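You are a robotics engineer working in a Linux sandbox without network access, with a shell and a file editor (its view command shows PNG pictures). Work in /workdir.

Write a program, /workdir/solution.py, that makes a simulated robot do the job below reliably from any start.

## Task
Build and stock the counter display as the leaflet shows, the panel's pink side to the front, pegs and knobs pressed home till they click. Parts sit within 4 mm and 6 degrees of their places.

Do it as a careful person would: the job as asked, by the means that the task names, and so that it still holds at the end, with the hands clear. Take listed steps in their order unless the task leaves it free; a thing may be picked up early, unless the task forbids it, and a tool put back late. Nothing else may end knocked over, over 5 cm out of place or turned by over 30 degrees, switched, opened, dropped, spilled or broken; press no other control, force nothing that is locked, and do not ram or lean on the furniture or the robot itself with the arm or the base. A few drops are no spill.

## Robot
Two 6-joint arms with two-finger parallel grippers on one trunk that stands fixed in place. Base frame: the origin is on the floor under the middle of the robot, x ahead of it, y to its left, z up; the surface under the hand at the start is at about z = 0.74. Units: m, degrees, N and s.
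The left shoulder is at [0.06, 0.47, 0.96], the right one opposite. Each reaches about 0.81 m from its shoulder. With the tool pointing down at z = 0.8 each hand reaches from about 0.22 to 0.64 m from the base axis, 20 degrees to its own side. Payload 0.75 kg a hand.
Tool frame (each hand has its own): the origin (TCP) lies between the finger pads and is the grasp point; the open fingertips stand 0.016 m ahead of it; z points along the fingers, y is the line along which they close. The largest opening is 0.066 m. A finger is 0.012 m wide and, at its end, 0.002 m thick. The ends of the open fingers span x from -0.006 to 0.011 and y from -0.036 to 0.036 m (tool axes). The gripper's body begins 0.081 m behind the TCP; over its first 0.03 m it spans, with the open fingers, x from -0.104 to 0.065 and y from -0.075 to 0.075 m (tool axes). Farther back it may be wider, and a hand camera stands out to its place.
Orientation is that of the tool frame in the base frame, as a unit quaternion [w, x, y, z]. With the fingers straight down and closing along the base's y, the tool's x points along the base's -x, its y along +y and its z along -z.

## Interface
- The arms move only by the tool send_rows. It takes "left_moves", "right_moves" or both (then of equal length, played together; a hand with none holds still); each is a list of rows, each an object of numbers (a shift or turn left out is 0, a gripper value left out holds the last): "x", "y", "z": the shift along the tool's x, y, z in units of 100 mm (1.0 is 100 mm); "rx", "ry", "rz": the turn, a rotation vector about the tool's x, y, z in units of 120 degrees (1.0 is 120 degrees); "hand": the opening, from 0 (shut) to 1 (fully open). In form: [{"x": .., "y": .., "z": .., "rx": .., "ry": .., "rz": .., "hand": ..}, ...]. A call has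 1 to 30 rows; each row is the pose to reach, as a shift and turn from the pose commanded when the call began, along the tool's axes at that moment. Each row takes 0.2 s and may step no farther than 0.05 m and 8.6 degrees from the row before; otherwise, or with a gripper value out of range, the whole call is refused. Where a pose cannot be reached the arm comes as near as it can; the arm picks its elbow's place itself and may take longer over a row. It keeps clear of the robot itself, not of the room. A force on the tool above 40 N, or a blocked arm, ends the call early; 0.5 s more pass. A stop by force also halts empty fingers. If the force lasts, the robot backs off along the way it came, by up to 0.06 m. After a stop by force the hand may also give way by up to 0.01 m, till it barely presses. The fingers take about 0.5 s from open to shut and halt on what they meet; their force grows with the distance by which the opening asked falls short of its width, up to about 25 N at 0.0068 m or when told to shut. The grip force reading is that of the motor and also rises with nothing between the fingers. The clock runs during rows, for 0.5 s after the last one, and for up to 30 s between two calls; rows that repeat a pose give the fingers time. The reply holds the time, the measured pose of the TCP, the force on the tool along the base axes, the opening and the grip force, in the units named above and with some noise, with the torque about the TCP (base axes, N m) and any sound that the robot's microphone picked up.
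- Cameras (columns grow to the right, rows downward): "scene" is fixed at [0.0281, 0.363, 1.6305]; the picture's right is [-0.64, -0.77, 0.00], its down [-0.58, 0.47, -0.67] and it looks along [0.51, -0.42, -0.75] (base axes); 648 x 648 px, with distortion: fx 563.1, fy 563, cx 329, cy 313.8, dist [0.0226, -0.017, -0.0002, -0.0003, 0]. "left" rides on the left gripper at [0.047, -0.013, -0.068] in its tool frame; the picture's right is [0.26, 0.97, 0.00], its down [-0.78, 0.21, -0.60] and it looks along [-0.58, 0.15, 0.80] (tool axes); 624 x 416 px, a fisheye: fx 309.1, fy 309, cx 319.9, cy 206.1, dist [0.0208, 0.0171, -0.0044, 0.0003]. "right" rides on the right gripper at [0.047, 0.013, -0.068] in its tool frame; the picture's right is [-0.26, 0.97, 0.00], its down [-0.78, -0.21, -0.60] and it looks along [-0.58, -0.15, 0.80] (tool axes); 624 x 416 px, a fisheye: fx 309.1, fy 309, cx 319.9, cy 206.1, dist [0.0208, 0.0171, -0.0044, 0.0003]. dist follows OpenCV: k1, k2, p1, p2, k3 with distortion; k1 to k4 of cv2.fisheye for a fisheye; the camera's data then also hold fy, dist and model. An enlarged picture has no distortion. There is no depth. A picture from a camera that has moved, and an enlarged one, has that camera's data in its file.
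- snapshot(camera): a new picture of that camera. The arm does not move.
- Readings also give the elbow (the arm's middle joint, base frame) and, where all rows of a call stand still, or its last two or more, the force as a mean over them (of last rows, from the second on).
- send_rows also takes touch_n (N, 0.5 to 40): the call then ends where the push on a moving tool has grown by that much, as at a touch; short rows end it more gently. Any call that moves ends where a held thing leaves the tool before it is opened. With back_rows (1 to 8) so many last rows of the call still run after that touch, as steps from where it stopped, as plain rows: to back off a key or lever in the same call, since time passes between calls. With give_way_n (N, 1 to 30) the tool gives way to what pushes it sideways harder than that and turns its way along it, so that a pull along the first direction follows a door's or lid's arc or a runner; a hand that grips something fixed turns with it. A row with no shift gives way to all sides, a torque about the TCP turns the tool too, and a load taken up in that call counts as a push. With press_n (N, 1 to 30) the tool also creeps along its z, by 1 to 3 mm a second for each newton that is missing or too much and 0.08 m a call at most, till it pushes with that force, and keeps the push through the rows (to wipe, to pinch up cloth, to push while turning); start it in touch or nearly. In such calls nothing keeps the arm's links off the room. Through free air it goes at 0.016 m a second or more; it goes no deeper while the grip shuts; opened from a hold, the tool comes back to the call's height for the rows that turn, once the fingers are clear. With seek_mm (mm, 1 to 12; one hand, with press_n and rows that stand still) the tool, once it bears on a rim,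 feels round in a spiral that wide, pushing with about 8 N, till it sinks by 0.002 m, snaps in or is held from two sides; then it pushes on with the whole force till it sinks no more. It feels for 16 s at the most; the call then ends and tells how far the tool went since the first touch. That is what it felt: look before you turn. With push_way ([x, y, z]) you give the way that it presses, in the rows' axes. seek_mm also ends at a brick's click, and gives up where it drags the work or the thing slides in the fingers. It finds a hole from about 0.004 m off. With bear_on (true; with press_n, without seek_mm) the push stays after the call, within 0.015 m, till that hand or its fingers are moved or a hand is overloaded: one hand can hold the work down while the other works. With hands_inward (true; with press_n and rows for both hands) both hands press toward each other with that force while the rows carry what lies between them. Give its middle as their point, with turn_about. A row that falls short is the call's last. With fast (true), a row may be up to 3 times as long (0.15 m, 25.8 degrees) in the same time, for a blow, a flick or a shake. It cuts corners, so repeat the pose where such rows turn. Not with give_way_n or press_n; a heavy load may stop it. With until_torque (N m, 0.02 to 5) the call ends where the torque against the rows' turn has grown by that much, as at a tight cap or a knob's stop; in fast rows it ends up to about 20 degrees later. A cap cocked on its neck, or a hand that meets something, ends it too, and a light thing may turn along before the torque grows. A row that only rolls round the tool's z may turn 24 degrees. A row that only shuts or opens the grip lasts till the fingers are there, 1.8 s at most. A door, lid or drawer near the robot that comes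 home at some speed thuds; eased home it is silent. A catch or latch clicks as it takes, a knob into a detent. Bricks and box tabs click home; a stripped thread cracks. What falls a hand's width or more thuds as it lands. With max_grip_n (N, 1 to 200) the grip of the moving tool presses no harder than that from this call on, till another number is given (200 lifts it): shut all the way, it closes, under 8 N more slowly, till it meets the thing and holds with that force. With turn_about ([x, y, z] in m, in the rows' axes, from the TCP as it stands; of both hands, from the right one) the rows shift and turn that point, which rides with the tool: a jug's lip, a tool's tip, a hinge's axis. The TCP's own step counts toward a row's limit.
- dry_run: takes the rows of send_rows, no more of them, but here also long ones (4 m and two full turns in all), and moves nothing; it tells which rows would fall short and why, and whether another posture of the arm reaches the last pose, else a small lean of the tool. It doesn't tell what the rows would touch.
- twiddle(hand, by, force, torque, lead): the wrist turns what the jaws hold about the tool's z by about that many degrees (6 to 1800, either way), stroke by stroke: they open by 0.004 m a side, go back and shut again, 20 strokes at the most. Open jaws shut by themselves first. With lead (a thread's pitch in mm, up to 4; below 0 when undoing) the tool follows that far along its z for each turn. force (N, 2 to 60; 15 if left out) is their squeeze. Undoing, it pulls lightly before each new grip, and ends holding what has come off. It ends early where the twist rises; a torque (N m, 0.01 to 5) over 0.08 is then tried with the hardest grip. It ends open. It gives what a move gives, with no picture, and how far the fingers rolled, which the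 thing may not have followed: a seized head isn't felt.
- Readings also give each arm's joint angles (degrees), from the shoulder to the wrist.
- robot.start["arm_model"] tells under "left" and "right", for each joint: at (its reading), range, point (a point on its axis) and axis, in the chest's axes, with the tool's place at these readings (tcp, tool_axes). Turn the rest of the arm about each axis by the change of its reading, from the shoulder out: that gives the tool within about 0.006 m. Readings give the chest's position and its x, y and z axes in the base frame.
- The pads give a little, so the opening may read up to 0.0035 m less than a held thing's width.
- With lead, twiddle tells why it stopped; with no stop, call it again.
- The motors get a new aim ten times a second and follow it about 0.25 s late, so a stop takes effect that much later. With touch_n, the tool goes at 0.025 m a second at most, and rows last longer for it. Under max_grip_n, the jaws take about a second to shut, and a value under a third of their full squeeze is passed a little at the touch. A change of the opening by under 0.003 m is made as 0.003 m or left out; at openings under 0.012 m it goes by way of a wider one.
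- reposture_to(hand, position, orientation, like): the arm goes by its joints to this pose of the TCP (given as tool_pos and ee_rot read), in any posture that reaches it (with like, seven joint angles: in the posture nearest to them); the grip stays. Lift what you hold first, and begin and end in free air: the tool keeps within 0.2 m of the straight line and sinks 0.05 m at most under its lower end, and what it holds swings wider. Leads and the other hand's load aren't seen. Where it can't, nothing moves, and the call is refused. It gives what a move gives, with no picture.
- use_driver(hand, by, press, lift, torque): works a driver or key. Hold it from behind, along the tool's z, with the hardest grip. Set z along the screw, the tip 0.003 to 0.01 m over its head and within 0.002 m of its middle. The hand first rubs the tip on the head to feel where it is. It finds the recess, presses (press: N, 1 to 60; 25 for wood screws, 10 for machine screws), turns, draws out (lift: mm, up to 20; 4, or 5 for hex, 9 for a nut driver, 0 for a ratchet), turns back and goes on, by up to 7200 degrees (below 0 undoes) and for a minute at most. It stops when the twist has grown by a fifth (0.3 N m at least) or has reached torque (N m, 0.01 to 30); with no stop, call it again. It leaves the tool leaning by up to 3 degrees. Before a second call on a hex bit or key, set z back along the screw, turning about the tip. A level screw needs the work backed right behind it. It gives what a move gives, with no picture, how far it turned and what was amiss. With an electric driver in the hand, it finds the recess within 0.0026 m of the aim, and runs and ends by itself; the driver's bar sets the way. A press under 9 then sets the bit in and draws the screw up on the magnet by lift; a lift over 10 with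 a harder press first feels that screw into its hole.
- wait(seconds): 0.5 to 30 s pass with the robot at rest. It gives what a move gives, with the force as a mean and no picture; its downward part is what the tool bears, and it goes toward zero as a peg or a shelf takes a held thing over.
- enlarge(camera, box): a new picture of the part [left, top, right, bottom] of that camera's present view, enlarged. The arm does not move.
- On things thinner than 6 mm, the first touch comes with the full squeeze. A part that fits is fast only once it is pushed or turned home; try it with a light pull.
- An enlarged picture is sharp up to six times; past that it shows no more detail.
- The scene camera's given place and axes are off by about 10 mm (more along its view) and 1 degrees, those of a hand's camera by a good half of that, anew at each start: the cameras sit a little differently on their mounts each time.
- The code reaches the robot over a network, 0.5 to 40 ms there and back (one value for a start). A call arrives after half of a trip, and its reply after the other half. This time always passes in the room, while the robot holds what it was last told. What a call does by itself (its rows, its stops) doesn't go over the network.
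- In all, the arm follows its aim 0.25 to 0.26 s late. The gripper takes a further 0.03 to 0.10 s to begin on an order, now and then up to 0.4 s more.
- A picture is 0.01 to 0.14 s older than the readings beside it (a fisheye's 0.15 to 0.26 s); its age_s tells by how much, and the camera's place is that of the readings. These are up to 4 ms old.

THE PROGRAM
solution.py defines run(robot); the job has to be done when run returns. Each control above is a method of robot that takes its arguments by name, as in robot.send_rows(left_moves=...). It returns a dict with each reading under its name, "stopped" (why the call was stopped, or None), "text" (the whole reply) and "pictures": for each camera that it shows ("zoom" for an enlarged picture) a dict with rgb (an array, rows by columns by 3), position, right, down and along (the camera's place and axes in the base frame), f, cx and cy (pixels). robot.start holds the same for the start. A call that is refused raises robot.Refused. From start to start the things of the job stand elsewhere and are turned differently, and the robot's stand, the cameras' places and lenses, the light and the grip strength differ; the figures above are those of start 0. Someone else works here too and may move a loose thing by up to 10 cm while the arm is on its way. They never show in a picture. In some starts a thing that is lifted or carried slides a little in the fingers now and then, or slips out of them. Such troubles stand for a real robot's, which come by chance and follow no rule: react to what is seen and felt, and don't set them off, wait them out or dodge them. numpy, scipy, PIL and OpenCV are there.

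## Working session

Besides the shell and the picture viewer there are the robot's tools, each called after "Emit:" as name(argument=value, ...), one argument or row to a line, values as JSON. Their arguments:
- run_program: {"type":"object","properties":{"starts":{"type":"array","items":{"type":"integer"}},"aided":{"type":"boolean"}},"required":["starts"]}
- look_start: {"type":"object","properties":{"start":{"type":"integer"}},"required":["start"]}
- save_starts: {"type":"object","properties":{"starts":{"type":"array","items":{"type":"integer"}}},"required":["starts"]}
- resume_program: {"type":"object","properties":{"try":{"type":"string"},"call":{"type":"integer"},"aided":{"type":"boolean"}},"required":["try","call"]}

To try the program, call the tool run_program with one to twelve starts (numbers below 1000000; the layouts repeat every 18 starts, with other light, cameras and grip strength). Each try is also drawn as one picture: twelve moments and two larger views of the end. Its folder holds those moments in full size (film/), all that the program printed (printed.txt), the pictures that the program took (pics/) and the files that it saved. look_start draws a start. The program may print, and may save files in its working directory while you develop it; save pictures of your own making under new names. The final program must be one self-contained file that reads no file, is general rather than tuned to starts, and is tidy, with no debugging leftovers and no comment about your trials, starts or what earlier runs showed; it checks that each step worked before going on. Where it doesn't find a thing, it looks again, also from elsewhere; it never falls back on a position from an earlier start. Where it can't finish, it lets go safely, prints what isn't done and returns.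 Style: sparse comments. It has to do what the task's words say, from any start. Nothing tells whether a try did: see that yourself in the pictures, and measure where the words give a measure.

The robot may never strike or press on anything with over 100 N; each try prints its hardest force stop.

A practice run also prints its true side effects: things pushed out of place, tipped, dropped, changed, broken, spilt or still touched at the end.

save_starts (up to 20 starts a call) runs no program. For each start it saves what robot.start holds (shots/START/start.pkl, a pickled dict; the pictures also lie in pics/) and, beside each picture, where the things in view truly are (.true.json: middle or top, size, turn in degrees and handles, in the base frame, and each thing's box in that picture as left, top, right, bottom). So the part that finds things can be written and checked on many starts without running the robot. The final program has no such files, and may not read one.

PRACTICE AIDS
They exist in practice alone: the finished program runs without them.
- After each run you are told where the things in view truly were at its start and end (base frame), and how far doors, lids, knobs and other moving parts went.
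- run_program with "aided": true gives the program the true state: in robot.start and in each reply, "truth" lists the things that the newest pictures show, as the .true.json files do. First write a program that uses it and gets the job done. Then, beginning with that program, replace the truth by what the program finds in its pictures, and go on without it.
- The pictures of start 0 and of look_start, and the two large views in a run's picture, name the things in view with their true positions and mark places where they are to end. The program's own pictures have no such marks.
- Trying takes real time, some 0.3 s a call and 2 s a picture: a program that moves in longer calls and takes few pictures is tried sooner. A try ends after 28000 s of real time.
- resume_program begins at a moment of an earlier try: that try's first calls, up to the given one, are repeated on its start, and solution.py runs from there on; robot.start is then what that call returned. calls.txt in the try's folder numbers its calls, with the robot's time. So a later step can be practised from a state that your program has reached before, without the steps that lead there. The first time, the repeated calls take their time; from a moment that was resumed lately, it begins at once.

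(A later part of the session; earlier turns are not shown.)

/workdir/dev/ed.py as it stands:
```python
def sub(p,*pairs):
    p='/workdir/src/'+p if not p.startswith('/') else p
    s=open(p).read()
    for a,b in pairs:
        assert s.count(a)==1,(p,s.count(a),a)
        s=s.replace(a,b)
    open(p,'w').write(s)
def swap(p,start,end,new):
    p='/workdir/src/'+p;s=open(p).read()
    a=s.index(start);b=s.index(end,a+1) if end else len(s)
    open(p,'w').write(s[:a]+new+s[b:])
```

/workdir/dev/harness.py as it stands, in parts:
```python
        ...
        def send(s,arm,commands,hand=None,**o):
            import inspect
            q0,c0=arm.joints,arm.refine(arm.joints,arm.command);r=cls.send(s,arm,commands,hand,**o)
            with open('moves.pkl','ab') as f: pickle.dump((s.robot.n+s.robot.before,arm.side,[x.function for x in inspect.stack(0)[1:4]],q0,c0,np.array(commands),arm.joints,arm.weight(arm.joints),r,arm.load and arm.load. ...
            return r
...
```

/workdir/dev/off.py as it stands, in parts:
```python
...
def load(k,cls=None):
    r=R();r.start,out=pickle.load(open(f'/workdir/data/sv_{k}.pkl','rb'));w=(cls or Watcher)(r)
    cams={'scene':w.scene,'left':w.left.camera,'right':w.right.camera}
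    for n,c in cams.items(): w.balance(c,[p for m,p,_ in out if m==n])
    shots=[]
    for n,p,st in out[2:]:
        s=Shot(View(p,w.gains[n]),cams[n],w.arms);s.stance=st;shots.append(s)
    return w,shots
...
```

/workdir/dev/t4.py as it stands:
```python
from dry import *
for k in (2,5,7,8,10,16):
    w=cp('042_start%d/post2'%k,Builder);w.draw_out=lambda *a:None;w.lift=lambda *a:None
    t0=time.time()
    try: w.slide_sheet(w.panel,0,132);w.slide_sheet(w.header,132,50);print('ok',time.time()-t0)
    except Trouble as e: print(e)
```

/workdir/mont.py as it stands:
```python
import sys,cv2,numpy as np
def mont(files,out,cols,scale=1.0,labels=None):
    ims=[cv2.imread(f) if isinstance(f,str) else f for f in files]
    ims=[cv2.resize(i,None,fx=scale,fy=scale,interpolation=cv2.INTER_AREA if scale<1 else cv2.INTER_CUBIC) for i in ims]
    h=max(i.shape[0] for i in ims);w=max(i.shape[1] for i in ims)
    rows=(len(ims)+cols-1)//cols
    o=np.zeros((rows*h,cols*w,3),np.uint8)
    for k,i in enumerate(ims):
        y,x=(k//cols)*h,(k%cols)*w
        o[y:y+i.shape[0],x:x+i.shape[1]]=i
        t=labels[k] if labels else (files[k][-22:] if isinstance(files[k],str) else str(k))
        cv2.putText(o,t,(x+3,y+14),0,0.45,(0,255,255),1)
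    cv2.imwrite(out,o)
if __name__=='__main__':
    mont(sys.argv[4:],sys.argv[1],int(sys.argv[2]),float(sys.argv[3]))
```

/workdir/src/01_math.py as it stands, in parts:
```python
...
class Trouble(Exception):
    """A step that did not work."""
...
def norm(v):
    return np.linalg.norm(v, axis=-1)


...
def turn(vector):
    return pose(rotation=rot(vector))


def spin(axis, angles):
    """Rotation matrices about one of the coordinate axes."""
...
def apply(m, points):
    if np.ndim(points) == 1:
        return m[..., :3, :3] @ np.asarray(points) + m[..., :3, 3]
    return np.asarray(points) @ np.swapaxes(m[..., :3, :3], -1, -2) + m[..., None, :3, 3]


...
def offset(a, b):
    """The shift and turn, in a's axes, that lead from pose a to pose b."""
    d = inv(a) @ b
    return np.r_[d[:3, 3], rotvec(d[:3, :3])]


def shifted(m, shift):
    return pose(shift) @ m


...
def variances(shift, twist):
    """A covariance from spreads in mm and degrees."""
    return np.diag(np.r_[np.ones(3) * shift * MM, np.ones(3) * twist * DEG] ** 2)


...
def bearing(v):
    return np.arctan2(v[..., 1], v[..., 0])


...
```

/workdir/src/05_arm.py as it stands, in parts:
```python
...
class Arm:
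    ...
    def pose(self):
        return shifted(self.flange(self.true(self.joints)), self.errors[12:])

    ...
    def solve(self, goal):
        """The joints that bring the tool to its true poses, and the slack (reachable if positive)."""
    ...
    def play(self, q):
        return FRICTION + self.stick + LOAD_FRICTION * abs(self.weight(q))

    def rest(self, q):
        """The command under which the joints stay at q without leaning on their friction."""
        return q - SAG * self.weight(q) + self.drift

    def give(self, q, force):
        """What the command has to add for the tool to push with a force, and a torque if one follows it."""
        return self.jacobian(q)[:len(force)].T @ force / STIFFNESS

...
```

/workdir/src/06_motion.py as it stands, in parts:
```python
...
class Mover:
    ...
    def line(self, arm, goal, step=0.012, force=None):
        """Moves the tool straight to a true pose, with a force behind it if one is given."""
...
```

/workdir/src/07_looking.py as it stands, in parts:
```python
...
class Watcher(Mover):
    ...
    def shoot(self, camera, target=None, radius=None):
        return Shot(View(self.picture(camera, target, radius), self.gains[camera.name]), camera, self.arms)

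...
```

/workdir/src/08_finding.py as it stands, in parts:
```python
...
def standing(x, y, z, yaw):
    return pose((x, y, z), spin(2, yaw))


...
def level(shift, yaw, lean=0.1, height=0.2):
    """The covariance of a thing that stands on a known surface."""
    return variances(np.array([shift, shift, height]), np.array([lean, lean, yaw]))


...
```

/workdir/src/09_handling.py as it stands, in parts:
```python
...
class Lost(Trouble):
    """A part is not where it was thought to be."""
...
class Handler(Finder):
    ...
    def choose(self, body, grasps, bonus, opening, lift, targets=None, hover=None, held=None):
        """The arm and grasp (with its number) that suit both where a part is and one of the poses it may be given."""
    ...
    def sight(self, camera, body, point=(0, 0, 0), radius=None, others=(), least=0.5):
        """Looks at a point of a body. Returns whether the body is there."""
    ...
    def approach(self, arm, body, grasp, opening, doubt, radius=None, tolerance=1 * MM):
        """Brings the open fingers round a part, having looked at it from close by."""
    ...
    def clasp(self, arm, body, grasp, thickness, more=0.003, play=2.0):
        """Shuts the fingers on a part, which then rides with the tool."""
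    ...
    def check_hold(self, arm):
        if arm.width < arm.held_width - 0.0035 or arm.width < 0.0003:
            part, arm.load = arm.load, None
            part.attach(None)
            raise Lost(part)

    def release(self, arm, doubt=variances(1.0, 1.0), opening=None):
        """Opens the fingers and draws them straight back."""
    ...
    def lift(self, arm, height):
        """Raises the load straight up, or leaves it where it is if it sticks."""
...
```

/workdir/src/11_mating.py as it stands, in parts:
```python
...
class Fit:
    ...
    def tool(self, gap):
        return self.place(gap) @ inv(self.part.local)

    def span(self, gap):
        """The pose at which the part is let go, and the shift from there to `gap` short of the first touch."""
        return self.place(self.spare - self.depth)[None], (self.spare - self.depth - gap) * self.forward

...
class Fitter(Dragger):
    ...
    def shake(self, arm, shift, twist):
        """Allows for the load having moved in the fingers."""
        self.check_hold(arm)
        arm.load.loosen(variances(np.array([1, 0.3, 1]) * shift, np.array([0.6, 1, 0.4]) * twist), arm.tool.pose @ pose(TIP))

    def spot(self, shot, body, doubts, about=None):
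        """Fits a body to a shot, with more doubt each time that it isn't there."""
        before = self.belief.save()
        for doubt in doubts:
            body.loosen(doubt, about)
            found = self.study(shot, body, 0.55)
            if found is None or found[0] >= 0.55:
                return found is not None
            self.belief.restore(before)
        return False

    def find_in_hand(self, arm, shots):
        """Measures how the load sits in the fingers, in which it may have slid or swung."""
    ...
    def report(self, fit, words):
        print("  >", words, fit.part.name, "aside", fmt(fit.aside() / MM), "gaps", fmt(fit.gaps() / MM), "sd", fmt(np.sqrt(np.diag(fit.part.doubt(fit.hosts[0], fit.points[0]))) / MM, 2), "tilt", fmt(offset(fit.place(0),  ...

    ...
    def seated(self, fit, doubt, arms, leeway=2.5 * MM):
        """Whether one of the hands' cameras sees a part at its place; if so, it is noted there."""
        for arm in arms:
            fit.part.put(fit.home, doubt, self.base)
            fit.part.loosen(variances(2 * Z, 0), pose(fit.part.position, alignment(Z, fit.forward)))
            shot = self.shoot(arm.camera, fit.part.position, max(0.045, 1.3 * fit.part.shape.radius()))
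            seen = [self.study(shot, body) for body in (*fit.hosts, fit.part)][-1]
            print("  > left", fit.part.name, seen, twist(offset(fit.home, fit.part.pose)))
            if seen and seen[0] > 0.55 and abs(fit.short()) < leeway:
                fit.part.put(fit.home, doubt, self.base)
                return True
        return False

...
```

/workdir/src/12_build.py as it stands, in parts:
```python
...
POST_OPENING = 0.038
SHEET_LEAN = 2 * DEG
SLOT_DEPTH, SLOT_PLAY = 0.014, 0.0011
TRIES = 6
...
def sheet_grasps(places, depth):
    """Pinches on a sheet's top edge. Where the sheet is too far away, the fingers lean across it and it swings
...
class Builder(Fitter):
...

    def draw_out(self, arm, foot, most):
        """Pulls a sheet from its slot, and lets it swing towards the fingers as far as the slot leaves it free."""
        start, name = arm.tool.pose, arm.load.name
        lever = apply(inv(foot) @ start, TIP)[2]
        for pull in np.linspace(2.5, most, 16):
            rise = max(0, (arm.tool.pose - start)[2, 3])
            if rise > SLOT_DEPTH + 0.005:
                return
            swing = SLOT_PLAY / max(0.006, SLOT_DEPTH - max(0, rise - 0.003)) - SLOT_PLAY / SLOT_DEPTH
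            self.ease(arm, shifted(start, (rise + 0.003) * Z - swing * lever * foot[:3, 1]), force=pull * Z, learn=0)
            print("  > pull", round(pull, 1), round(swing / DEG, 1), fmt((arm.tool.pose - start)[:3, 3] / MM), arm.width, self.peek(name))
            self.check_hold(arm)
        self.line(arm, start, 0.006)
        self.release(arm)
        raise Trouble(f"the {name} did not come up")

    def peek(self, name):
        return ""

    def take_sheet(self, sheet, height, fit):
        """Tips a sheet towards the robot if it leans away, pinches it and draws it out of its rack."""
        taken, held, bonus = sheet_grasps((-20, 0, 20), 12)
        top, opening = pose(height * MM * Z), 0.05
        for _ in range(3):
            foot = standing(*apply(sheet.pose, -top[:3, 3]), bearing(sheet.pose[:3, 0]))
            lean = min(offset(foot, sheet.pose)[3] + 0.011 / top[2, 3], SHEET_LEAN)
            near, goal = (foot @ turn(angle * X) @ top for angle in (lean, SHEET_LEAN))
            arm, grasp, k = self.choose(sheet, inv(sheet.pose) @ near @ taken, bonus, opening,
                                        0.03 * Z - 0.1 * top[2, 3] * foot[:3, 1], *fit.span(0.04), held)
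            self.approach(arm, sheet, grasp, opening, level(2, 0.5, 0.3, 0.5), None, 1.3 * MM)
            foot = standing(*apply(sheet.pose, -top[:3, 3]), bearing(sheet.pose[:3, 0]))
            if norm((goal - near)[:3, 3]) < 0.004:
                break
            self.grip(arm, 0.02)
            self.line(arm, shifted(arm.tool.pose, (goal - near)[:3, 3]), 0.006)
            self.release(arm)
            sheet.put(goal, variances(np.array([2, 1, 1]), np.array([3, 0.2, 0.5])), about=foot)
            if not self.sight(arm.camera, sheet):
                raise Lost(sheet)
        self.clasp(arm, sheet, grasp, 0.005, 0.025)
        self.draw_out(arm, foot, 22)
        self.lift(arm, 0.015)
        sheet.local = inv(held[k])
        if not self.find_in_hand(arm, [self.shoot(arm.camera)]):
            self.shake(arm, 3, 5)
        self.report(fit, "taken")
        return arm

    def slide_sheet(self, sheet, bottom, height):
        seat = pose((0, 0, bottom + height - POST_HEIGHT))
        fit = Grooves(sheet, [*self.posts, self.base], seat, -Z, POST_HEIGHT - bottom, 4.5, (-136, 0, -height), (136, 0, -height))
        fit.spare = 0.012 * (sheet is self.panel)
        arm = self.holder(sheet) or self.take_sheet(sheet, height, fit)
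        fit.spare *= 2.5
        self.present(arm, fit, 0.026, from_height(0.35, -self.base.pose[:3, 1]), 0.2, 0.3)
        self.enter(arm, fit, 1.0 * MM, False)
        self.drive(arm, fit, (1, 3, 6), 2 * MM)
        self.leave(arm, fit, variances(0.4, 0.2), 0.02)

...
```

```bash
cd /workdir; tail -8 runs/047_start7/calls.txt | cut -c1-300; ./lg 047 | grep "^#18"; ls runs/047_start7/film
```

```text
175 307.7 s snapshot
176 308.8 s send_rows
177 308.8 s snapshot
178 310.2 s send_rows
179 310.2 s snapshot
180 311.3 s send_rows
181 311.3 s snapshot
182 312.9 s send_rows
#180 {'left': 7} [0.7397, 0.2076, 0.9066] F[-34.8, 7.8, -1.3] w0.0105 g23.1  stopped in row 3 (left hand): the force on the tool passed its limit at 40 N 
#182 {'left': 6} [0.7421, 0.2081, 0.9183] F[-18.4, 4.2, -2.9] w0.0 g25.6  stopped in row 4 (left hand): the held thing left the tool; the commanded pose is now the measured one
00_280s.png
01_296s.png
02_296s.png
03_306s.png
04_307s.png
05_308s.png
06_308s.png
07_309s.png
08_310s.png
09_311s.png
10_311s.png
11_313s.png
```

View /workdir/runs/047_start7/film.png

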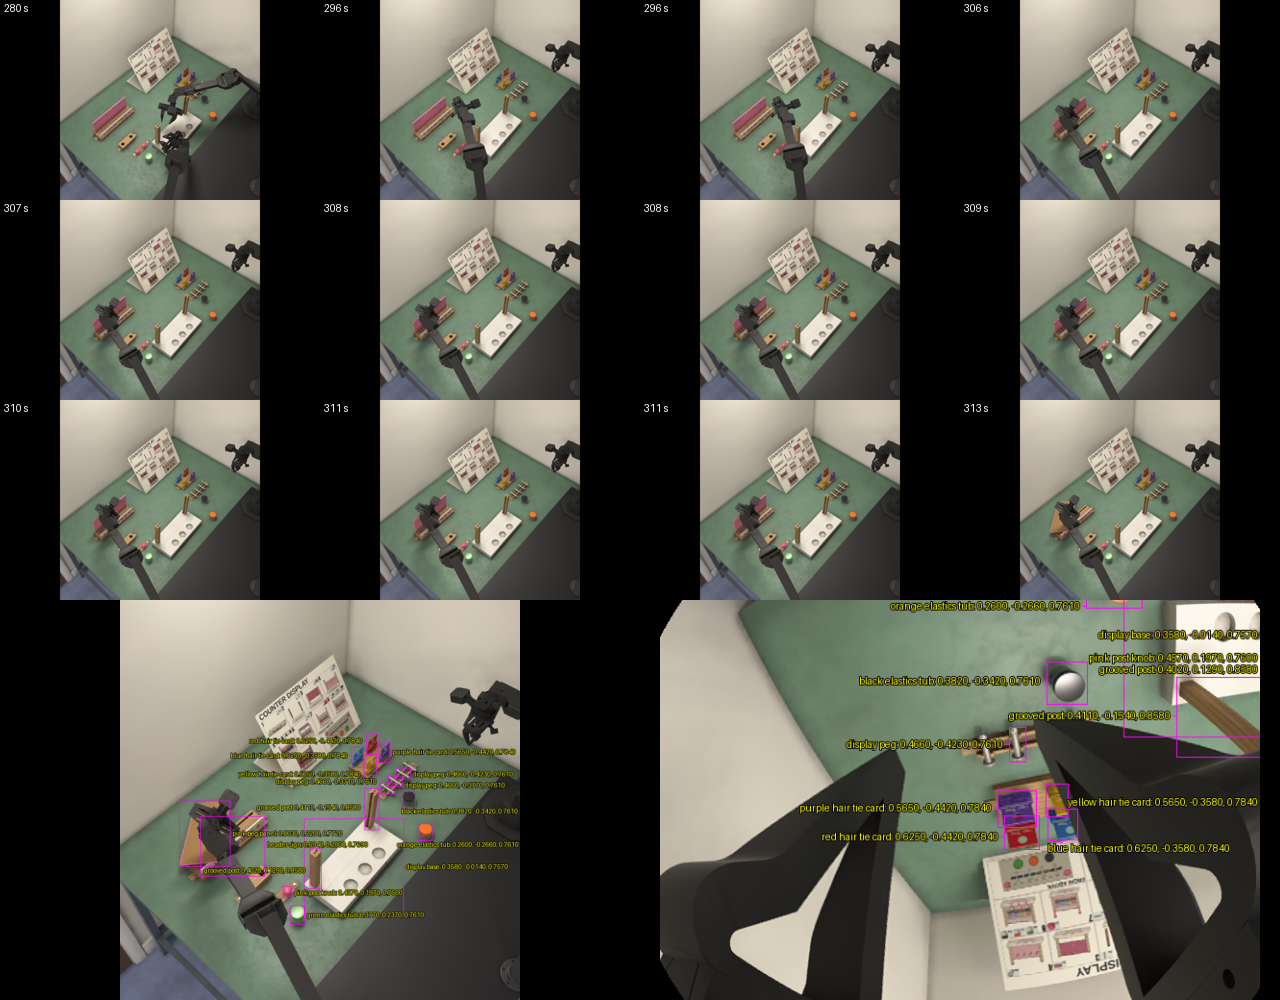

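```bash
cd /workdir/dev; cat > /tmp/e.py <<'EOF'
from ed import *
swap('12_build.py','    def draw_out','    def peek','''    def draw_out(self, arm, foot):
        """Pulls a sheet from its slot. As the slot lets it lean further, the wrist draws its top back, so that
        it is nearly in line with the fingers when it comes free. The outstretched elbow stays as it is."""
        start, elbow, name = arm.tool.pose, arm.joints[2], arm.load.name
        swings = pose(TIP) @ pose(rotation=spin(0, np.arange(-30, 30, 0.1) * DEG)) @ pose(-TIP)
        lean = 0.0
        for height in np.arange(0.002, 0.07, 0.002):
            rise = (apply(arm.tool.pose, TIP) - apply(foot @ turn(lean * X) @ inv(foot) @ start, TIP))[2]
            if rise > SLOT_DEPTH + 0.012:
                return
            lean = np.clip(SLOT_SWING * (rise - 0.004), lean, 15 * DEG)
            q = arm.solve(shifted(foot @ turn(lean * X) @ inv(foot) @ start @ swings, rise * Z))[0]
            q = q[abs(q[:, 2] - elbow).argmin()]
            way = np.sign(q - arm.joints) * (abs(q - arm.joints) > HARDLY) * [1, 0, 0, 1, 1, 1] - np.eye(6)[1]
            pull = 1.0 + 450 * (height - rise)
            self.send(arm, [arm.rest(q) + way * arm.play(q) + arm.give(q, pull * Z)])
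            print("  > pull", round(pull, 1), round(lean / DEG, 1), fmt((apply(arm.tool.pose, TIP) - apply(start, TIP)) / MM), arm.width, self.peek(name))
            self.check_hold(arm)
        self.line(arm, start, 0.006)
        self.release(arm)
        raise Trouble(f"the {name} did not come up")

''')
swap('12_build.py','    def take_sheet','    def slide_sheet','''    def take_sheet(self, sheet, height, fit):
        """Tips a sheet towards the robot if it leans away, pinches it and draws it out of its rack."""
        taken, held, bonus = sheet_grasps((-20, 0, 20), 13)
        top, opening = pose(height * MM * Z), 0.05
        for _ in range(3):
            foot = standing(*apply(sheet.pose, -top[:3, 3]), bearing(sheet.pose[:3, 0]))
            lean = min(offset(foot, sheet.pose)[3] + 0.008 / top[2, 3], SHEET_LEAN)
            near, goal = (foot @ turn(angle * X) @ top for angle in (lean, SHEET_LEAN))
            arm, grasp, k = self.choose(sheet, inv(sheet.pose) @ near @ taken, bonus, opening,
                                        0.03 * Z - 0.2 * top[2, 3] * foot[:3, 1], *fit.span(0.04), held)
            self.approach(arm, sheet, grasp, opening, level(2, 0.5, 0.3, 0.5), None, 1.3 * MM)
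            self.clasp(arm, sheet, grasp, 0.005, 0.025)
            if norm((goal - near)[:3, 3]) < 0.004:
                break
            self.line(arm, shifted(arm.tool.pose, (goal - near)[:3, 3]), 0.006)
            self.release(arm)
            sheet.put(goal, variances(np.array([2, 1, 1]), np.array([3, 0.2, 0.5])), about=foot)
            if not self.sight(arm.camera, sheet):
                raise Lost(sheet)
        else:
            raise Trouble(f"the {sheet.name} leans away")
        self.draw_out(arm, foot)
        self.lift(arm, 0.015)
        sheet.local = inv(held[k])
        if not self.find_in_hand(arm, [self.shoot(arm.camera)]):
            self.shake(arm, 3, 5)
        self.report(fit, "taken")
        return arm

''')
sub('12_build.py',('SHEET_LEAN = 2 * DEG','SHEET_LEAN = 3 * DEG'),('SLOT_DEPTH, SLOT_PLAY = 0.014, 0.0011','SLOT_DEPTH, SLOT_SWING = 0.014, 0.8 * DEG / MM'))
EOF
PYTHONPATH=. python3 /tmp/e.py; timeout 500 python3 t4.py
```

```text
GRASP panel left [-2.3 -1.4 -10.3] z [0.57 0.51 -0.65] x [-0.77 0.03 -0.64] -8.7
GRASP header left [-20.6 1.0 -12.1] z [0.46 0.25 -0.85] x [0.88 -0.01 0.47] -3.88
ok 3.9404141902923584
GRASP panel left [-1.8 1.0 -10.3] z [0.56 0.49 -0.66] x [-0.77 0.02 -0.64] -9.0
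GRASP header left [-20.5 0.3 -11.9] z [0.39 0.30 -0.87] x [0.91 -0.02 0.41] -4.21
ok 7.251852989196777
GRASP panel left [-2.5 0.7 -10.1] z [0.56 0.52 -0.65] x [-0.77 0.02 -0.64] -9.18
GRASP header left [-20.6 1.1 -11.9] z [0.51 0.28 -0.81] x [0.85 -0.01 0.53] -4.43
ok 4.927785634994507
GRASP panel left [-2.7 1.4 -9.7] z [0.54 0.56 -0.63] x [-0.77 0.01 -0.64] -10.06
GRASP header left [-20.9 0.9 -11.8] z [0.51 0.31 -0.80] x [0.85 -0.02 0.53] -4.83
ok 4.553441286087036
GRASP panel left [-2.1 1.0 -10.3] z [0.56 0.49 -0.66] x [-0.77 0.02 -0.64] -8.84
GRASP header left [-20.6 0.3 -12.1] z [0.52 0.27 -0.81] x [-0.85 0.02 -0.53] -3.95
ok 6.748415946960449
GRASP panel left [-1.9 0.8 -10.5] z [0.57 0.47 -0.67] x [-0.77 0.02 -0.64] -8.52
GRASP header left [-0.5 1.3 -12.1] z [0.46 0.25 -0.86] x [0.88 -0.01 0.47] -3.64
ok 3.6423211097717285
```

Emit:
resume_program(
  try="042_start7",
  call=159,
  aided=true,
)

```text
start 7: the program ran to its end; ended at 330 s after 48 calls; force stops 2, the hardest at 40 N; side effects: show panel is still touched; picture: runs/048_start7/film.png
truly, at the start (base frame, m): display base middle [0.593, -0.125, 0.757], turned -93.0 degrees; grooved post middle [0.555, 0.28, 0.854], turned -180.0 degrees; grooved post middle [0.555, 0.21, 0.854], turned -180.0 degrees; pink peg panel middle [0.746, 0.2, 0.81], turned -90.0 degrees; header sign middle [0.695, 0.2, 0.769], turned -90.0 degrees; red hair tie card middle [0.625, -0.442, 0.784], turned -90.0 degrees; yellow hair tie card middle [0.565, -0.358, 0.784], turned -90.0 degrees; blue hair tie card middle [0.625, -0.358, 0.784], turned -90.0 degrees; purple hair tie card middle [0.565, -0.442, 0.784], turned -90.0 degrees; black elastics tub middle [0.414, -0.186, 0.761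], turned -135.0 degrees; orange elastics tub middle [0.426, -0.077, 0.761], turned 47.0 degrees; green elastics tub middle [0.57, 0.105, 0.761], turned 68.0 degrees; pink post knob middle [0.457, 0.251, 0.76], turned -91.0 degrees; pink post knob middle [0.457, 0.197, 0.76], turned -93.0 degrees; display peg middle [0.466, -0.331, 0.761], turned -90.0 degrees; display peg middle [0.466, -0.377, 0.761], turned -90.0 degrees
truly, at the end (base frame, m): display base middle [0.358, -0.014, 0.757], turned -88.0 degrees; grooved post middle [0.402, 0.129, 0.858], turned -88.0 degrees; grooved post middle [0.411, -0.154, 0.858], turned 93.0 degrees; pink peg panel middle [0.405, -0.016, 1.05], turned -88.0 degrees; header sign middle [0.695, 0.2, 0.769], turned -90.0 degrees; red hair tie card middle [0.625, -0.442, 0.784], turned -90.0 degrees; yellow hair tie card middle [0.565, -0.358, 0.784], turned -90.0 degrees; blue hair tie card middle [0.625, -0.358, 0.784], turned -90.0 degrees; purple hair tie card middle [0.565, -0.442, 0.784], turned -90.0 degrees; black elastics tub middle [0.382, -0.342, 0.761], turned -165.0 degrees; orange elastics tub middle [0.26, -0.266, 0.761], turned 16.0 degrees; green elastics tub middle [0.377, 0.237, 0.761], turned 98.0 degrees; pink post knob middle [0.457, 0.251, 0.76], turned -91.0 degrees; pink post knob middle [0.457, 0.197, 0.76], turned -93.0 degrees; display peg middle [0.466, -0.331, 0.761], turned -90.0 degrees; display peg middle [0.466, -0.377, 0.761], turned -90.0 degrees
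FAILED panel lib.Lost: the base is not where it was
```

```bash
cd /workdir; ./lg 048 | grep -v "see " | cut -c1-170 | head -150
```

```text
STEP panel t=279.9
GRASP panel left [-2.5 0.7 -10.1] z [0.56 0.52 -0.65] x [-0.77 0.02 -0.64] -9.18
#160 {'right': 27} [0.2695, -0.4535, 1.0683] F[2.2, -0.9, 0.0] w0.0437 g0.0
#161 reposture_to {'hand': 'left'} [0.3663, 0.1427, 0.8446] F[0.9, -1.8, -2.3] w0.0382 g0.1
#162 {'left': 30} [0.5645, 0.0759, 0.9596] F[-16.5, 12.1, -1.8] w0.0499 g0.0
#163 {'left': 10} [0.7198, 0.2401, 0.9091] F[4.9, -1.6, -1.5] w0.0499 g0.1
#165 {'left': 6} [0.7307, 0.2265, 0.894] F[-30.0, 6.4, 0.7] w0.0499 g0.1
#167 {'left': 7} [0.7418, 0.2161, 0.8814] F[-33.0, 7.0, 2.1] w0.0499 g0.0
#168 {'left': 2} [0.7411, 0.2141, 0.882] F[-20.9, 5.1, 3.7] w0.0499 g0.1
#169 {'left': 1} [0.7408, 0.214, 0.8824] F[0.0, 0.0, 1.4] w0.0125 g33.0
#170 {'left': 1} [0.7403, 0.2141, 0.8825] F[35.3, -7.0, -4.6] w0.0125 g33.1
  > pull 1.9 0.0 [-0.5 0.1 0.1] 0.0125 [[[0.745, 0.2, 0.81], -90.0, 94, [0.744, 0.876]]]
#172 {'left': 1} [0.7403, 0.214, 0.8826] F[-0.1, 1.7, -9.1] w0.0125 g33.1
  > pull 2.7 0.0 [-0.5 0.0 0.3] 0.0125 [[[0.745, 0.2, 0.81], -90.0, 94, [0.744, 0.876]]]
#174 {'left': 1} [0.7392, 0.2129, 0.8838] F[-3.1, 1.5, -9.4] w0.0121 g32.6
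  > pull 3.6 0.0 [-1.6 -1.0 1.4] 0.0121 [[[0.745, 0.199, 0.811], -90.0, 94, [0.744, 0.878]]]
#176 {'left': 1} [0.7406, 0.212, 0.8873] F[19.9, -4.6, -7.5] w0.0109 g33.0
  > pull 4.0 0.0 [-0.1 -2.0 5.0] 0.0109 [[[0.746, 0.199, 0.812], -90.0, 93, [0.744, 0.88]]]
#178 {'left': 1} [0.7383, 0.2121, 0.8875] F[11.6, -3.1, -8.4] w0.0101 g33.2
  > pull 3.3 0.8 [-2.6 -1.9 5.0] 0.0101 [[[0.745, 0.199, 0.812], -90.0, 94, [0.744, 0.88]]]
#180 {'left': 1} [0.7378, 0.2119, 0.888] F[-1.9, 0.0, -10.9] w0.0101 g33.0
  > pull 4.1 0.9 [-3.1 -2.1 5.5] 0.0101 [[[0.744, 0.199, 0.812], -90.0, 95, [0.744, 0.881]]]
#182 {'left': 1} [0.7371, 0.2108, 0.8917] F[-8.7, -0.2, -10.6] w0.0101 g33.1
  > pull 4.8 1.2 [-3.8 -3.3 9.1] 0.0101 [[[0.744, 0.197, 0.816], -90.0, 95, [0.748, 0.884]]]
#184 {'left': 1} [0.7315, 0.2103, 0.8929] F[-26.8, 5.9, -0.6] w0.009 g32.9  stopped in row 1 (left hand): the force on the tool passed its limit at 40 N 
  > pull 4.1 4.2 [-9.7 -3.8 9.8] 0.009 [[[0.741, 0.197, 0.816], -90.0, 98, [0.748, 0.884]]]
#186 {'left': 1} [0.7303, 0.211, 0.8916] F[24.4, -6.2, -9.7] w0.0086 g33.0 
  > pull 4.4 5.1 [-11.0 -3.2 8.4] 0.0086 [[[0.741, 0.197, 0.815], -90.0, 98, [0.748, 0.882]]]
#188 {'left': 1} [0.7296, 0.2112, 0.8923] F[15.8, -4.2, -8.4] w0.0086 g32.7 
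  > pull 5.8 5.1 [-11.8 -3.0 9.0] 0.0086 [[[0.74, 0.197, 0.816], -90.0, 98, [0.749, 0.882]]]
#190 {'left': 1} [0.73, 0.2113, 0.894] F[-5.4, 0.5, -9.5] w0.0086 g32.8 
  > pull 6.4 5.1 [-11.3 -3.0 10.7] 0.0086 [[[0.74, 0.197, 0.817], -90.0, 98, [0.75, 0.884]]]
#192 {'left': 1} [0.73, 0.2108, 0.895] F[11.5, -1.1, 0.6] w0.0086 g32.6  stopped in row 1 (left hand): the force on the tool passed its limit at 40 N 
  > pull 6.6 6.1 [-11.3 -3.5 11.8] 0.0086 [[[0.74, 0.197, 0.818], -90.0, 98, [0.751, 0.886]]]
#194 {'left': 1} [0.7257, 0.2112, 0.8959] F[1.8, -0.6, -9.0] w0.0078 g32.6 
  > pull 6.9 7.1 [-15.8 -2.9 12.3] 0.0078 [[[0.738, 0.197, 0.819], -90.0, 100, [0.753, 0.886]]]
#196 {'left': 1} [0.7251, 0.2111, 0.8978] F[21.0, -5.6, -9.3] w0.0074 g33.4 
  > pull 7.4 7.8 [-16.4 -3.1 14.2] 0.0074 [[[0.738, 0.197, 0.821], -90.0, 100, [0.755, 0.888]]]
#198 {'left': 1} [0.7222, 0.2096, 0.9061] F[34.6, -8.7, -5.9] w0.0066 g29.2 
  > pull 7.3 9.6 [-19.3 -4.7 22.4] 0.0066 [[[0.746, 0.196, 0.831], -83.0, 109, [0.765, 0.897]]]
#200 {'left': 1} [0.712, 0.2128, 0.9084] F[33.3, -8.7, -5.1] w0.0043 g33.4 
  > pull 4.2 15.0 [-30.0 -1.2 24.0] 0.0043 [[[0.74, 0.201, 0.834], -83.0, 114, [0.771, 0.897]]]
#202 {'left': 6} [0.7109, 0.2129, 0.9164] F[1.3, -0.2, -8.6] w0.0043 g33.3 
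  > taken panel aside [353.3 220.4 -1.0 374.7 221.9 -1.1] gaps [-175.4 -180.0] sd [10.77 9.69 6.80] tilt [25.1 1.9 4.2]
#204 reposture_to {'hand': 'left'} [0.711, 0.2131, 0.919] F[-18.8, 4.1, -3.5] w0.0043 g32.7 
#205 {'left': 22} [0.4093, -0.0006, 1.1318] F[11.6, -9.5, 6.5] w0.0043 g33.8 
#206 {'right': 19} [0.3084, -0.0698, 1.0314] F[-0.8, 1.7, -0.6] w0.0437 g0.2 
the base is not where it was
Traceback (most recent call last):
  File "/workdir/dev/harness.py", line 83, in steps
    try: job.persist(f,*a)
         ~~~~~~~~~~~^^^^^^
  File "/workdir/src/12_build.py", line 148, in persist
    raise trouble
  File "/workdir/src/12_build.py", line 144, in persist
    return step(*parts)
  File "/workdir/src/12_build.py", line 118, in slide_sheet
    self.present(arm, fit, 0.026, from_height(0.35, -self.base.pose[:3, 1]), 0.2, 0.3)
    ~~~~~~~~~~~~^^^^^^^^^^^^^^^^^^^^^^^^^^^^^^^^^^^^^^^^^^^^^^^^^^^^^^^^^^^^^^^^^^^^^^
  File "/workdir/src/11_mating.py", line 121, in present
    if self.regard(arm, fit):
       ~~~~~~~~~~~^^^^^^^^^^
  File "/workdir/src/11_mating.py", line 101, in regard
    raise Lost(self.base)
lib.Lost: the base is not where it was
```

```bash
cd /workdir; ./lg 048 | grep "see " | tail -8; ls runs/048_start7/ov | tail -3; python3 mont.py v/a.png 2 1 $(ls runs/048_start7/ov/* | tail -2)
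```

```text
   see 0164_000_l panel 0.91 237 [0.9 -0.6 0.7][0.0 0.1 0.2]
   see 0166_001_l panel 0.94 254 [-0.3 -0.6 0.6][-0.1 0.1 0.1]
   see 0203_002_l panel 0.22 18 [-0.4 -1.1 -0.7][0.9 -0.3 0.7]
   see 0203_002_l panel 0.04 4 [0.5 0.8 0.5][1.7 1.5 3.2]
   see 0203_002_l panel 0.06 5 [0.2 0.5 2.7][-0.3 1.5 -0.8]
   see 0203_002_l panel 0.61 52 [-0.1 0.6 8.3][0.7 2.9 -0.1]
   see 0207_003_r base out of sight
0166_001_l.jpg
0203_002_l.jpg
0207_003_r.jpg
```

View /workdir/v/a.png

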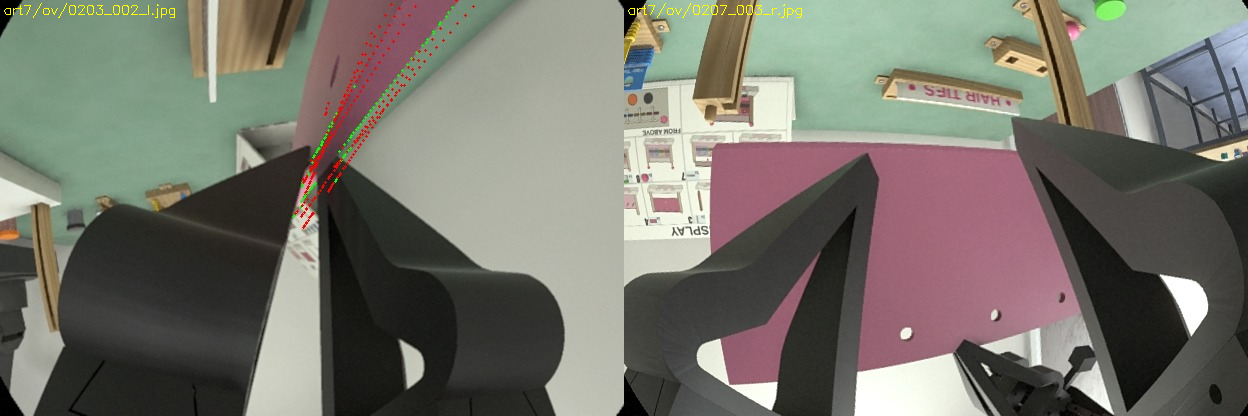

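```bash
cd /workdir/dev; cat > /tmp/e.py <<'EOF'
from ed import *
sub('11_mating.py',('''                return found is not None
''','''                return True
'''),('''"""Fits a body to a shot, with more doubt each time that it isn't there."""''','''"""Fits a body to a shot, with more doubt each time that it isn't there. False if the shot belies it."""'''))
sub('12_build.py',('''        if not self.find_in_hand(arm, [self.shoot(arm.camera)]):
            self.shake(arm, 3, 5)
''','''        self.shake(arm, 2, 3)
'''),('(-20, 0, 20), 13)','(-20, 0, 20), 16)'),('rise - 0.004','rise - 0.005'))
EOF
PYTHONPATH=. python3 /tmp/e.py; timeout 500 python3 t4.py
```

```text
GRASP panel left [-2.6 -0.5 -12.9] z [0.57 0.51 -0.65] x [-0.77 0.03 -0.64] -9.01
GRASP header left [-20.6 1.5 -14.8] z [0.39 0.28 -0.88] x [0.91 -0.01 0.41] -4.25
ok 3.8544862270355225
GRASP panel left [-2.3 2.0 -12.7] z [0.55 0.52 -0.65] x [-0.77 0.02 -0.64] -9.34
GRASP header left [-20.5 0.8 -14.8] z [0.39 0.30 -0.87] x [0.91 -0.02 0.41] -4.3
ok 5.399013519287109
GRASP panel left [-2.6 1.4 -12.4] z [0.50 0.54 -0.68] x [-0.81 0.02 -0.59] -9.62
GRASP header left [-20.5 1.5 -14.6] z [0.39 0.31 -0.87] x [0.91 -0.01 0.40] -4.69
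ok 3.90917706489563
GRASP panel left [-3.1 2.4 -12.2] z [0.54 0.56 -0.63] x [-0.77 0.01 -0.64] -10.35
GRASP header left [-20.8 1.3 -14.4] z [0.39 0.34 -0.86] x [0.91 -0.02 0.41] -5.1
ok 3.0000011920928955
GRASP panel left [-2.4 1.9 -12.9] z [0.56 0.49 -0.66] x [-0.77 0.02 -0.64] -9.28
GRASP header left [-20.5 0.8 -14.8] z [0.39 0.30 -0.87] x [0.91 -0.02 0.41] -4.25
ok 4.468167781829834
GRASP panel left [-2.1 1.7 -13.2] z [0.57 0.47 -0.67] x [-0.77 0.02 -0.64] -8.8
GRASP header left [-20.4 1.6 -14.9] z [0.39 0.25 -0.88] x [0.91 -0.01 0.41] -3.84
ok 4.17136025428772
```

Emit:
resume_program(
  try="042_start7",
  call=159,
  aided=true,
)

```text
start 7: the program ran to its end; ended at 330 s after 59 calls; force stops 12, the hardest at 40 N; side effects: show panel is still touched; picture: runs/049_start7/film.png
truly, at the start (base frame, m): display base middle [0.593, -0.125, 0.757], turned -93.0 degrees; grooved post middle [0.555, 0.28, 0.854], turned -180.0 degrees; grooved post middle [0.555, 0.21, 0.854], turned -180.0 degrees; pink peg panel middle [0.746, 0.2, 0.81], turned -90.0 degrees; header sign middle [0.695, 0.2, 0.769], turned -90.0 degrees; red hair tie card middle [0.625, -0.442, 0.784], turned -90.0 degrees; yellow hair tie card middle [0.565, -0.358, 0.784], turned -90.0 degrees; blue hair tie card middle [0.625, -0.358, 0.784], turned -90.0 degrees; purple hair tie card middle [0.565, -0.442, 0.784], turned -90.0 degrees; black elastics tub middle [0.414, -0.186, 0.761], turned -135.0 degrees; orange elastics tub middle [0.426, -0.077, 0.761], turned 47.0 degrees; green elastics tub middle [0.57, 0.105, 0.761], turned 68.0 degrees; pink post knob middle [0.457, 0.251, 0.76], turned -91.0 degrees; pink post knob middle [0.457, 0.197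, 0.76], turned -93.0 degrees; display peg middle [0.466, -0.331, 0.761], turned -90.0 degrees; display peg middle [0.466, -0.377, 0.761], turned -90.0 degrees
truly, at the end (base frame, m): display base middle [0.358, -0.014, 0.757], turned -88.0 degrees; grooved post middle [0.402, 0.129, 0.858], turned -88.0 degrees; grooved post middle [0.411, -0.154, 0.858], turned 93.0 degrees; pink peg panel middle [0.73, 0.191, 0.83], turned -88.0 degrees; header sign middle [0.695, 0.2, 0.769], turned -90.0 degrees; red hair tie card middle [0.625, -0.442, 0.784], turned -90.0 degrees; yellow hair tie card middle [0.565, -0.358, 0.784], turned -90.0 degrees; blue hair tie card middle [0.625, -0.358, 0.784], turned -90.0 degrees; purple hair tie card middle [0.565, -0.442, 0.784], turned -90.0 degrees; black elastics tub middle [0.382, -0.342, 0.761], turned -165.0 degrees; orange elastics tub middle [0.26, -0.266, 0.761], turned 16.0 degrees; green elastics tub middle [0.377, 0.237, 0.761], turned 98.0 degrees; pink post knob middle [0.457, 0.197, 0.76], turned -93.0 degrees; display peg middle [0.466, -0.331, 0.761], turned -90.0 degrees; display peg middle [0.466, -0.377, 0.761], turned -90.0 degrees; display peg middle [0.466, -0.423, 0.761], turned -90.0 degrees
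FAILED panel lib.Trouble: the left arm was stopped on its way
```

```bash
cd /workdir; ./lg 049 | grep -v "see \|^#" | cut -c1-170 | head -150
```

```text
STEP panel t=279.9
GRASP panel left [-2.6 1.4 -12.4] z [0.50 0.54 -0.68] x [-0.81 0.02 -0.59] -9.62
  > pull 1.9 0.0 [-1.0 -0.2 0.3] 0.0144 [[[0.745, 0.2, 0.81], -90.0, 94, [0.744, 0.876]]]
  > pull 2.7 0.0 [-1.1 -0.6 1.4] 0.0137 [[[0.745, 0.199, 0.81], -90.0, 94, [0.744, 0.876]]]
  > pull 3.1 0.0 [-0.3 -1.6 2.7] 0.0137 [[[0.746, 0.199, 0.811], -90.0, 94, [0.744, 0.877]]]
  > pull 3.4 0.0 [-0.5 -1.7 2.7] 0.0137 [[[0.745, 0.199, 0.811], -90.0, 94, [0.744, 0.877]]]
  > pull 4.3 0.0 [-1.2 -1.6 2.4] 0.0137 [[[0.745, 0.198, 0.811], -90.0, 94, [0.744, 0.878]]]
  > pull 5.3 0.0 [0.2 -2.6 6.5] 0.0129 [[[0.746, 0.198, 0.812], -90.0, 93, [0.744, 0.88]]]
  > pull 4.4 1.2 [-1.4 -3.6 9.8] 0.0109 [[[0.746, 0.197, 0.813], -90.0, 94, [0.744, 0.882]]]
  > pull 3.7 3.9 [-7.7 -4.0 10.1] 0.0097 [[[0.743, 0.197, 0.813], -90.0, 96, [0.744, 0.882]]]
  > pull 4.3 4.4 [-9.7 -3.6 9.5] 0.0094 [[[0.742, 0.197, 0.813], -90.0, 97, [0.744, 0.881]]]
  > pull 5.4 4.4 [-9.3 -3.7 9.9] 0.0094 [[[0.742, 0.197, 0.813], -90.0, 97, [0.744, 0.882]]]
  > pull 6.2 4.4 [-9.4 -4.4 11.2] 0.0094 [[[0.742, 0.197, 0.814], -90.0, 97, [0.744, 0.884]]]
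  > pull 6.5 5.5 [-10.1 -5.0 11.8] 0.009 [[[0.742, 0.197, 0.815], -90.0, 97, [0.744, 0.885]]]
  > pull 7.0 6.1 [-11.3 -5.0 11.9] 0.009 [[[0.741, 0.197, 0.815], -90.0, 98, [0.744, 0.885]]]
  > pull 7.8 6.3 [-12.1 -4.5 11.4] 0.009 [[[0.741, 0.197, 0.814], -90.0, 98, [0.744, 0.884]]]
  > pull 8.9 6.3 [-12.9 -4.3 11.7] 0.0086 [[[0.74, 0.197, 0.814], -90.0, 99, [0.745, 0.884]]]
  > pull 9.6 6.3 [-12.9 -4.1 11.8] 0.0086 [[[0.74, 0.197, 0.814], -90.0, 99, [0.745, 0.884]]]
  > pull 10.5 6.3 [-13.3 -4.2 12.1] 0.0086 [[[0.74, 0.197, 0.814], -90.0, 99, [0.745, 0.884]]]
  > pull 11.3 6.5 [-13.3 -4.0 12.2] 0.0086 [[[0.74, 0.197, 0.815], -90.0, 99, [0.745, 0.884]]]
  > pull 12.1 6.6 [-13.8 -4.2 12.1] 0.0086 [[[0.74, 0.197, 0.815], -90.0, 99, [0.745, 0.884]]]
  > pull 13.0 6.7 [-14.1 -4.3 12.5] 0.0086 [[[0.74, 0.197, 0.815], -90.0, 99, [0.746, 0.885]]]
  > pull 13.7 7.0 [-15.7 -2.8 10.7] 0.0082 [[[0.739, 0.198, 0.814], -90.0, 100, [0.746, 0.881]]]
  > pull 15.4 7.0 [-16.0 -13.0 23.9] 0.0086 [[[0.738, 0.193, 0.825], -89.0, 99, [0.746, 0.904]]]
  > pull 10.4 15.0 [-26.6 -12.4 23.2] 0.0066 [[[0.733, 0.193, 0.825], -89.0, 103, [0.747, 0.903]]]
  > taken panel aside [357.1 198.4 -1.0 371.8 199.4 -1.0] gaps [-177.2 -166.7] sd [8.18 7.87 8.39] tilt [27.4 -1.4 3.6]
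the left arm was stopped on its way
Traceback (most recent call last):
  File "/workdir/dev/harness.py", line 83, in steps
    try: job.persist(f,*a)
         ~~~~~~~~~~~^^^^^^
  File "/workdir/src/12_build.py", line 147, in persist
    raise trouble
  File "/workdir/src/12_build.py", line 143, in persist
    return step(*parts)
  File "/workdir/src/12_build.py", line 117, in slide_sheet
    self.present(arm, fit, 0.026, from_height(0.35, -self.base.pose[:3, 1]), 0.2, 0.3)
    ~~~~~~~~~~~~^^^^^^^^^^^^^^^^^^^^^^^^^^^^^^^^^^^^^^^^^^^^^^^^^^^^^^^^^^^^^^^^^^^^^^
  File "/workdir/src/11_mating.py", line 113, in present
    self.travel(arm, fit.tool(gap))
    ~~~~~~~~~~~^^^^^^^^^^^^^^^^^^^^
  File "/workdir/src/06_motion.py", line 195, in travel
    raise Trouble(f"the {arm.side} arm was stopped on its way")
lib.Trouble: the left arm was stopped on its way
```

```bash
cd /workdir/dev; cat > /tmp/e.py <<'EOF'
from ed import *
swap('12_build.py','    def draw_out','    def peek','''    def draw_out(self, arm, foot):
        """Pulls a sheet up and along its slot. As the slot lets it lean further, the wrist draws its top back, so
        that it is nearly in line with the fingers when it comes free. The outstretched elbow stays as it is."""
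        start, elbow, name = arm.tool.pose, arm.joints[2], arm.load.name
        swings = pose(TIP) @ pose(rotation=spin(0, np.arange(-30, 30, 0.1) * DEG)) @ pose(-TIP)
        way_out = Z - 1.3 * (start[:3, 2] @ foot[:3, 0]) * foot[:3, 0]
        upright, rise, height, lag, lean = start, 0.0, 0.0, 0.004, 0.0
        for _ in range(45):
            before, rise = rise, (apply(arm.tool.pose, TIP) - apply(upright, TIP))[2]
            if rise > 2 * SLOT_DEPTH + lag:
                return
            if lean and rise < before + 0.0005 and height > rise + 0.008:
                lag += 0.0015
            else:
                height = min(height + (0.002 if rise < SLOT_DEPTH + lag else 0.005), rise + 0.035)
            lean = np.clip(SLOT_SWING * (rise - lag), 0, 11 * DEG)
            upright = foot @ turn(lean * X) @ inv(foot) @ start
            q = arm.solve(shifted(upright @ swings, rise * Z + (rise + 0.002) * (way_out - Z)))[0]
            q = q[abs(q[:, 2] - elbow).argmin()]
            way = np.sign(q - arm.joints) * (abs(q - arm.joints) > HARDLY) * [1, 0, 0, 1, 1, 1] - np.eye(6)[1]
            pull = 1.0 + 450 * (height - rise)
            self.send(arm, [arm.rest(q) + way * arm.play(q) + arm.give(q, pull * Z)])
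            print("  > pull", round(pull, 1), round(lean / DEG, 1), fmt((apply(arm.tool.pose, TIP) - apply(start, TIP)) / MM), arm.width, self.peek(name))
            self.check_hold(arm)
            arm.held_width = min(arm.held_width, arm.width + 0.001)
        self.line(arm, start, 0.006)
        self.release(arm)
        raise Trouble(f"the {name} did not come up")

''')
sub('12_build.py',('(-20, 0, 20), 16)','(-20, 0, 20), 14.5)'),('''        self.lift(arm, 0.015)
        sheet.local = inv(held[k])
''','''        self.lift(arm, 0.025)
        sheet.local = inv(held[k])
'''),('            arm.held_width = min(arm.held_width, arm.width + 0.001)\n',''))
EOF
PYTHONPATH=. python3 /tmp/e.py; timeout 500 python3 t4.py | grep -c ok
```

```text
6
```

Emit:
resume_program(
  try="042_start7",
  call=159,
  aided=true,
)

```text
start 7: the program ran to its end; ended at 329 s after 59 calls; force stops 8, the hardest at 40 N; side effects: none; picture: runs/050_start7/film.png
truly, at the start (base frame, m): display base middle [0.593, -0.125, 0.757], turned -93.0 degrees; grooved post middle [0.555, 0.28, 0.854], turned -180.0 degrees; grooved post middle [0.555, 0.21, 0.854], turned -180.0 degrees; pink peg panel middle [0.746, 0.2, 0.81], turned -90.0 degrees; header sign middle [0.695, 0.2, 0.769], turned -90.0 degrees; red hair tie card middle [0.625, -0.442, 0.784], turned -90.0 degrees; yellow hair tie card middle [0.565, -0.358, 0.784], turned -90.0 degrees; blue hair tie card middle [0.625, -0.358, 0.784], turned -90.0 degrees; purple hair tie card middle [0.565, -0.442, 0.784], turned -90.0 degrees; black elastics tub middle [0.414, -0.186, 0.761], turned -135.0 degrees; orange elastics tub middle [0.426, -0.077, 0.761], turned 47.0 degrees; green elastics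 tub middle [0.57, 0.105, 0.761], turned 68.0 degrees; pink post knob middle [0.457, 0.251, 0.76], turned -91.0 degrees; pink post knob middle [0.457, 0.197, 0.76], turned -93.0 degrees; display peg middle [0.466, -0.331, 0.761], turned -90.0 degrees; display peg middle [0.466, -0.377, 0.761], turned -90.0 degrees
truly, at the end (base frame, m): display base middle [0.358, -0.014, 0.757], turned -88.0 degrees; grooved post middle [0.402, 0.129, 0.858], turned -88.0 degrees; grooved post middle [0.411, -0.154, 0.858], turned 93.0 degrees; pink peg panel middle [0.755, 0.2, 0.81], turned -90.0 degrees; header sign middle [0.695, 0.2, 0.769], turned -90.0 degrees; red hair tie card middle [0.625, -0.442, 0.784], turned -90.0 degrees; yellow hair tie card middle [0.565, -0.358, 0.784], turned -90.0 degrees; blue hair tie card middle [0.625, -0.358, 0.784], turned -90.0 degrees; purple hair tie card middle [0.565, -0.442, 0.784], turned -90.0 degrees; black elastics tub middle [0.382, -0.342, 0.761], turned -165.0 degrees; orange elastics tub middle [0.26, -0.266, 0.761], turned 16.0 degrees; green elastics tub middle [0.377, 0.237, 0.761], turned 98.0 degrees; pink post knob middle [0.457, 0.197, 0.76], turned -93.0 degrees; display peg middle [0.466, -0.331, 0.761], turned -90.0 degrees; display peg middle [0.466, -0.377, 0.761], turned -90.0 degrees; display peg middle [0.466, -0.423, 0.761], turned -90.0 degrees
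FAILED panel lib.Lost: the panel is not where it was
```

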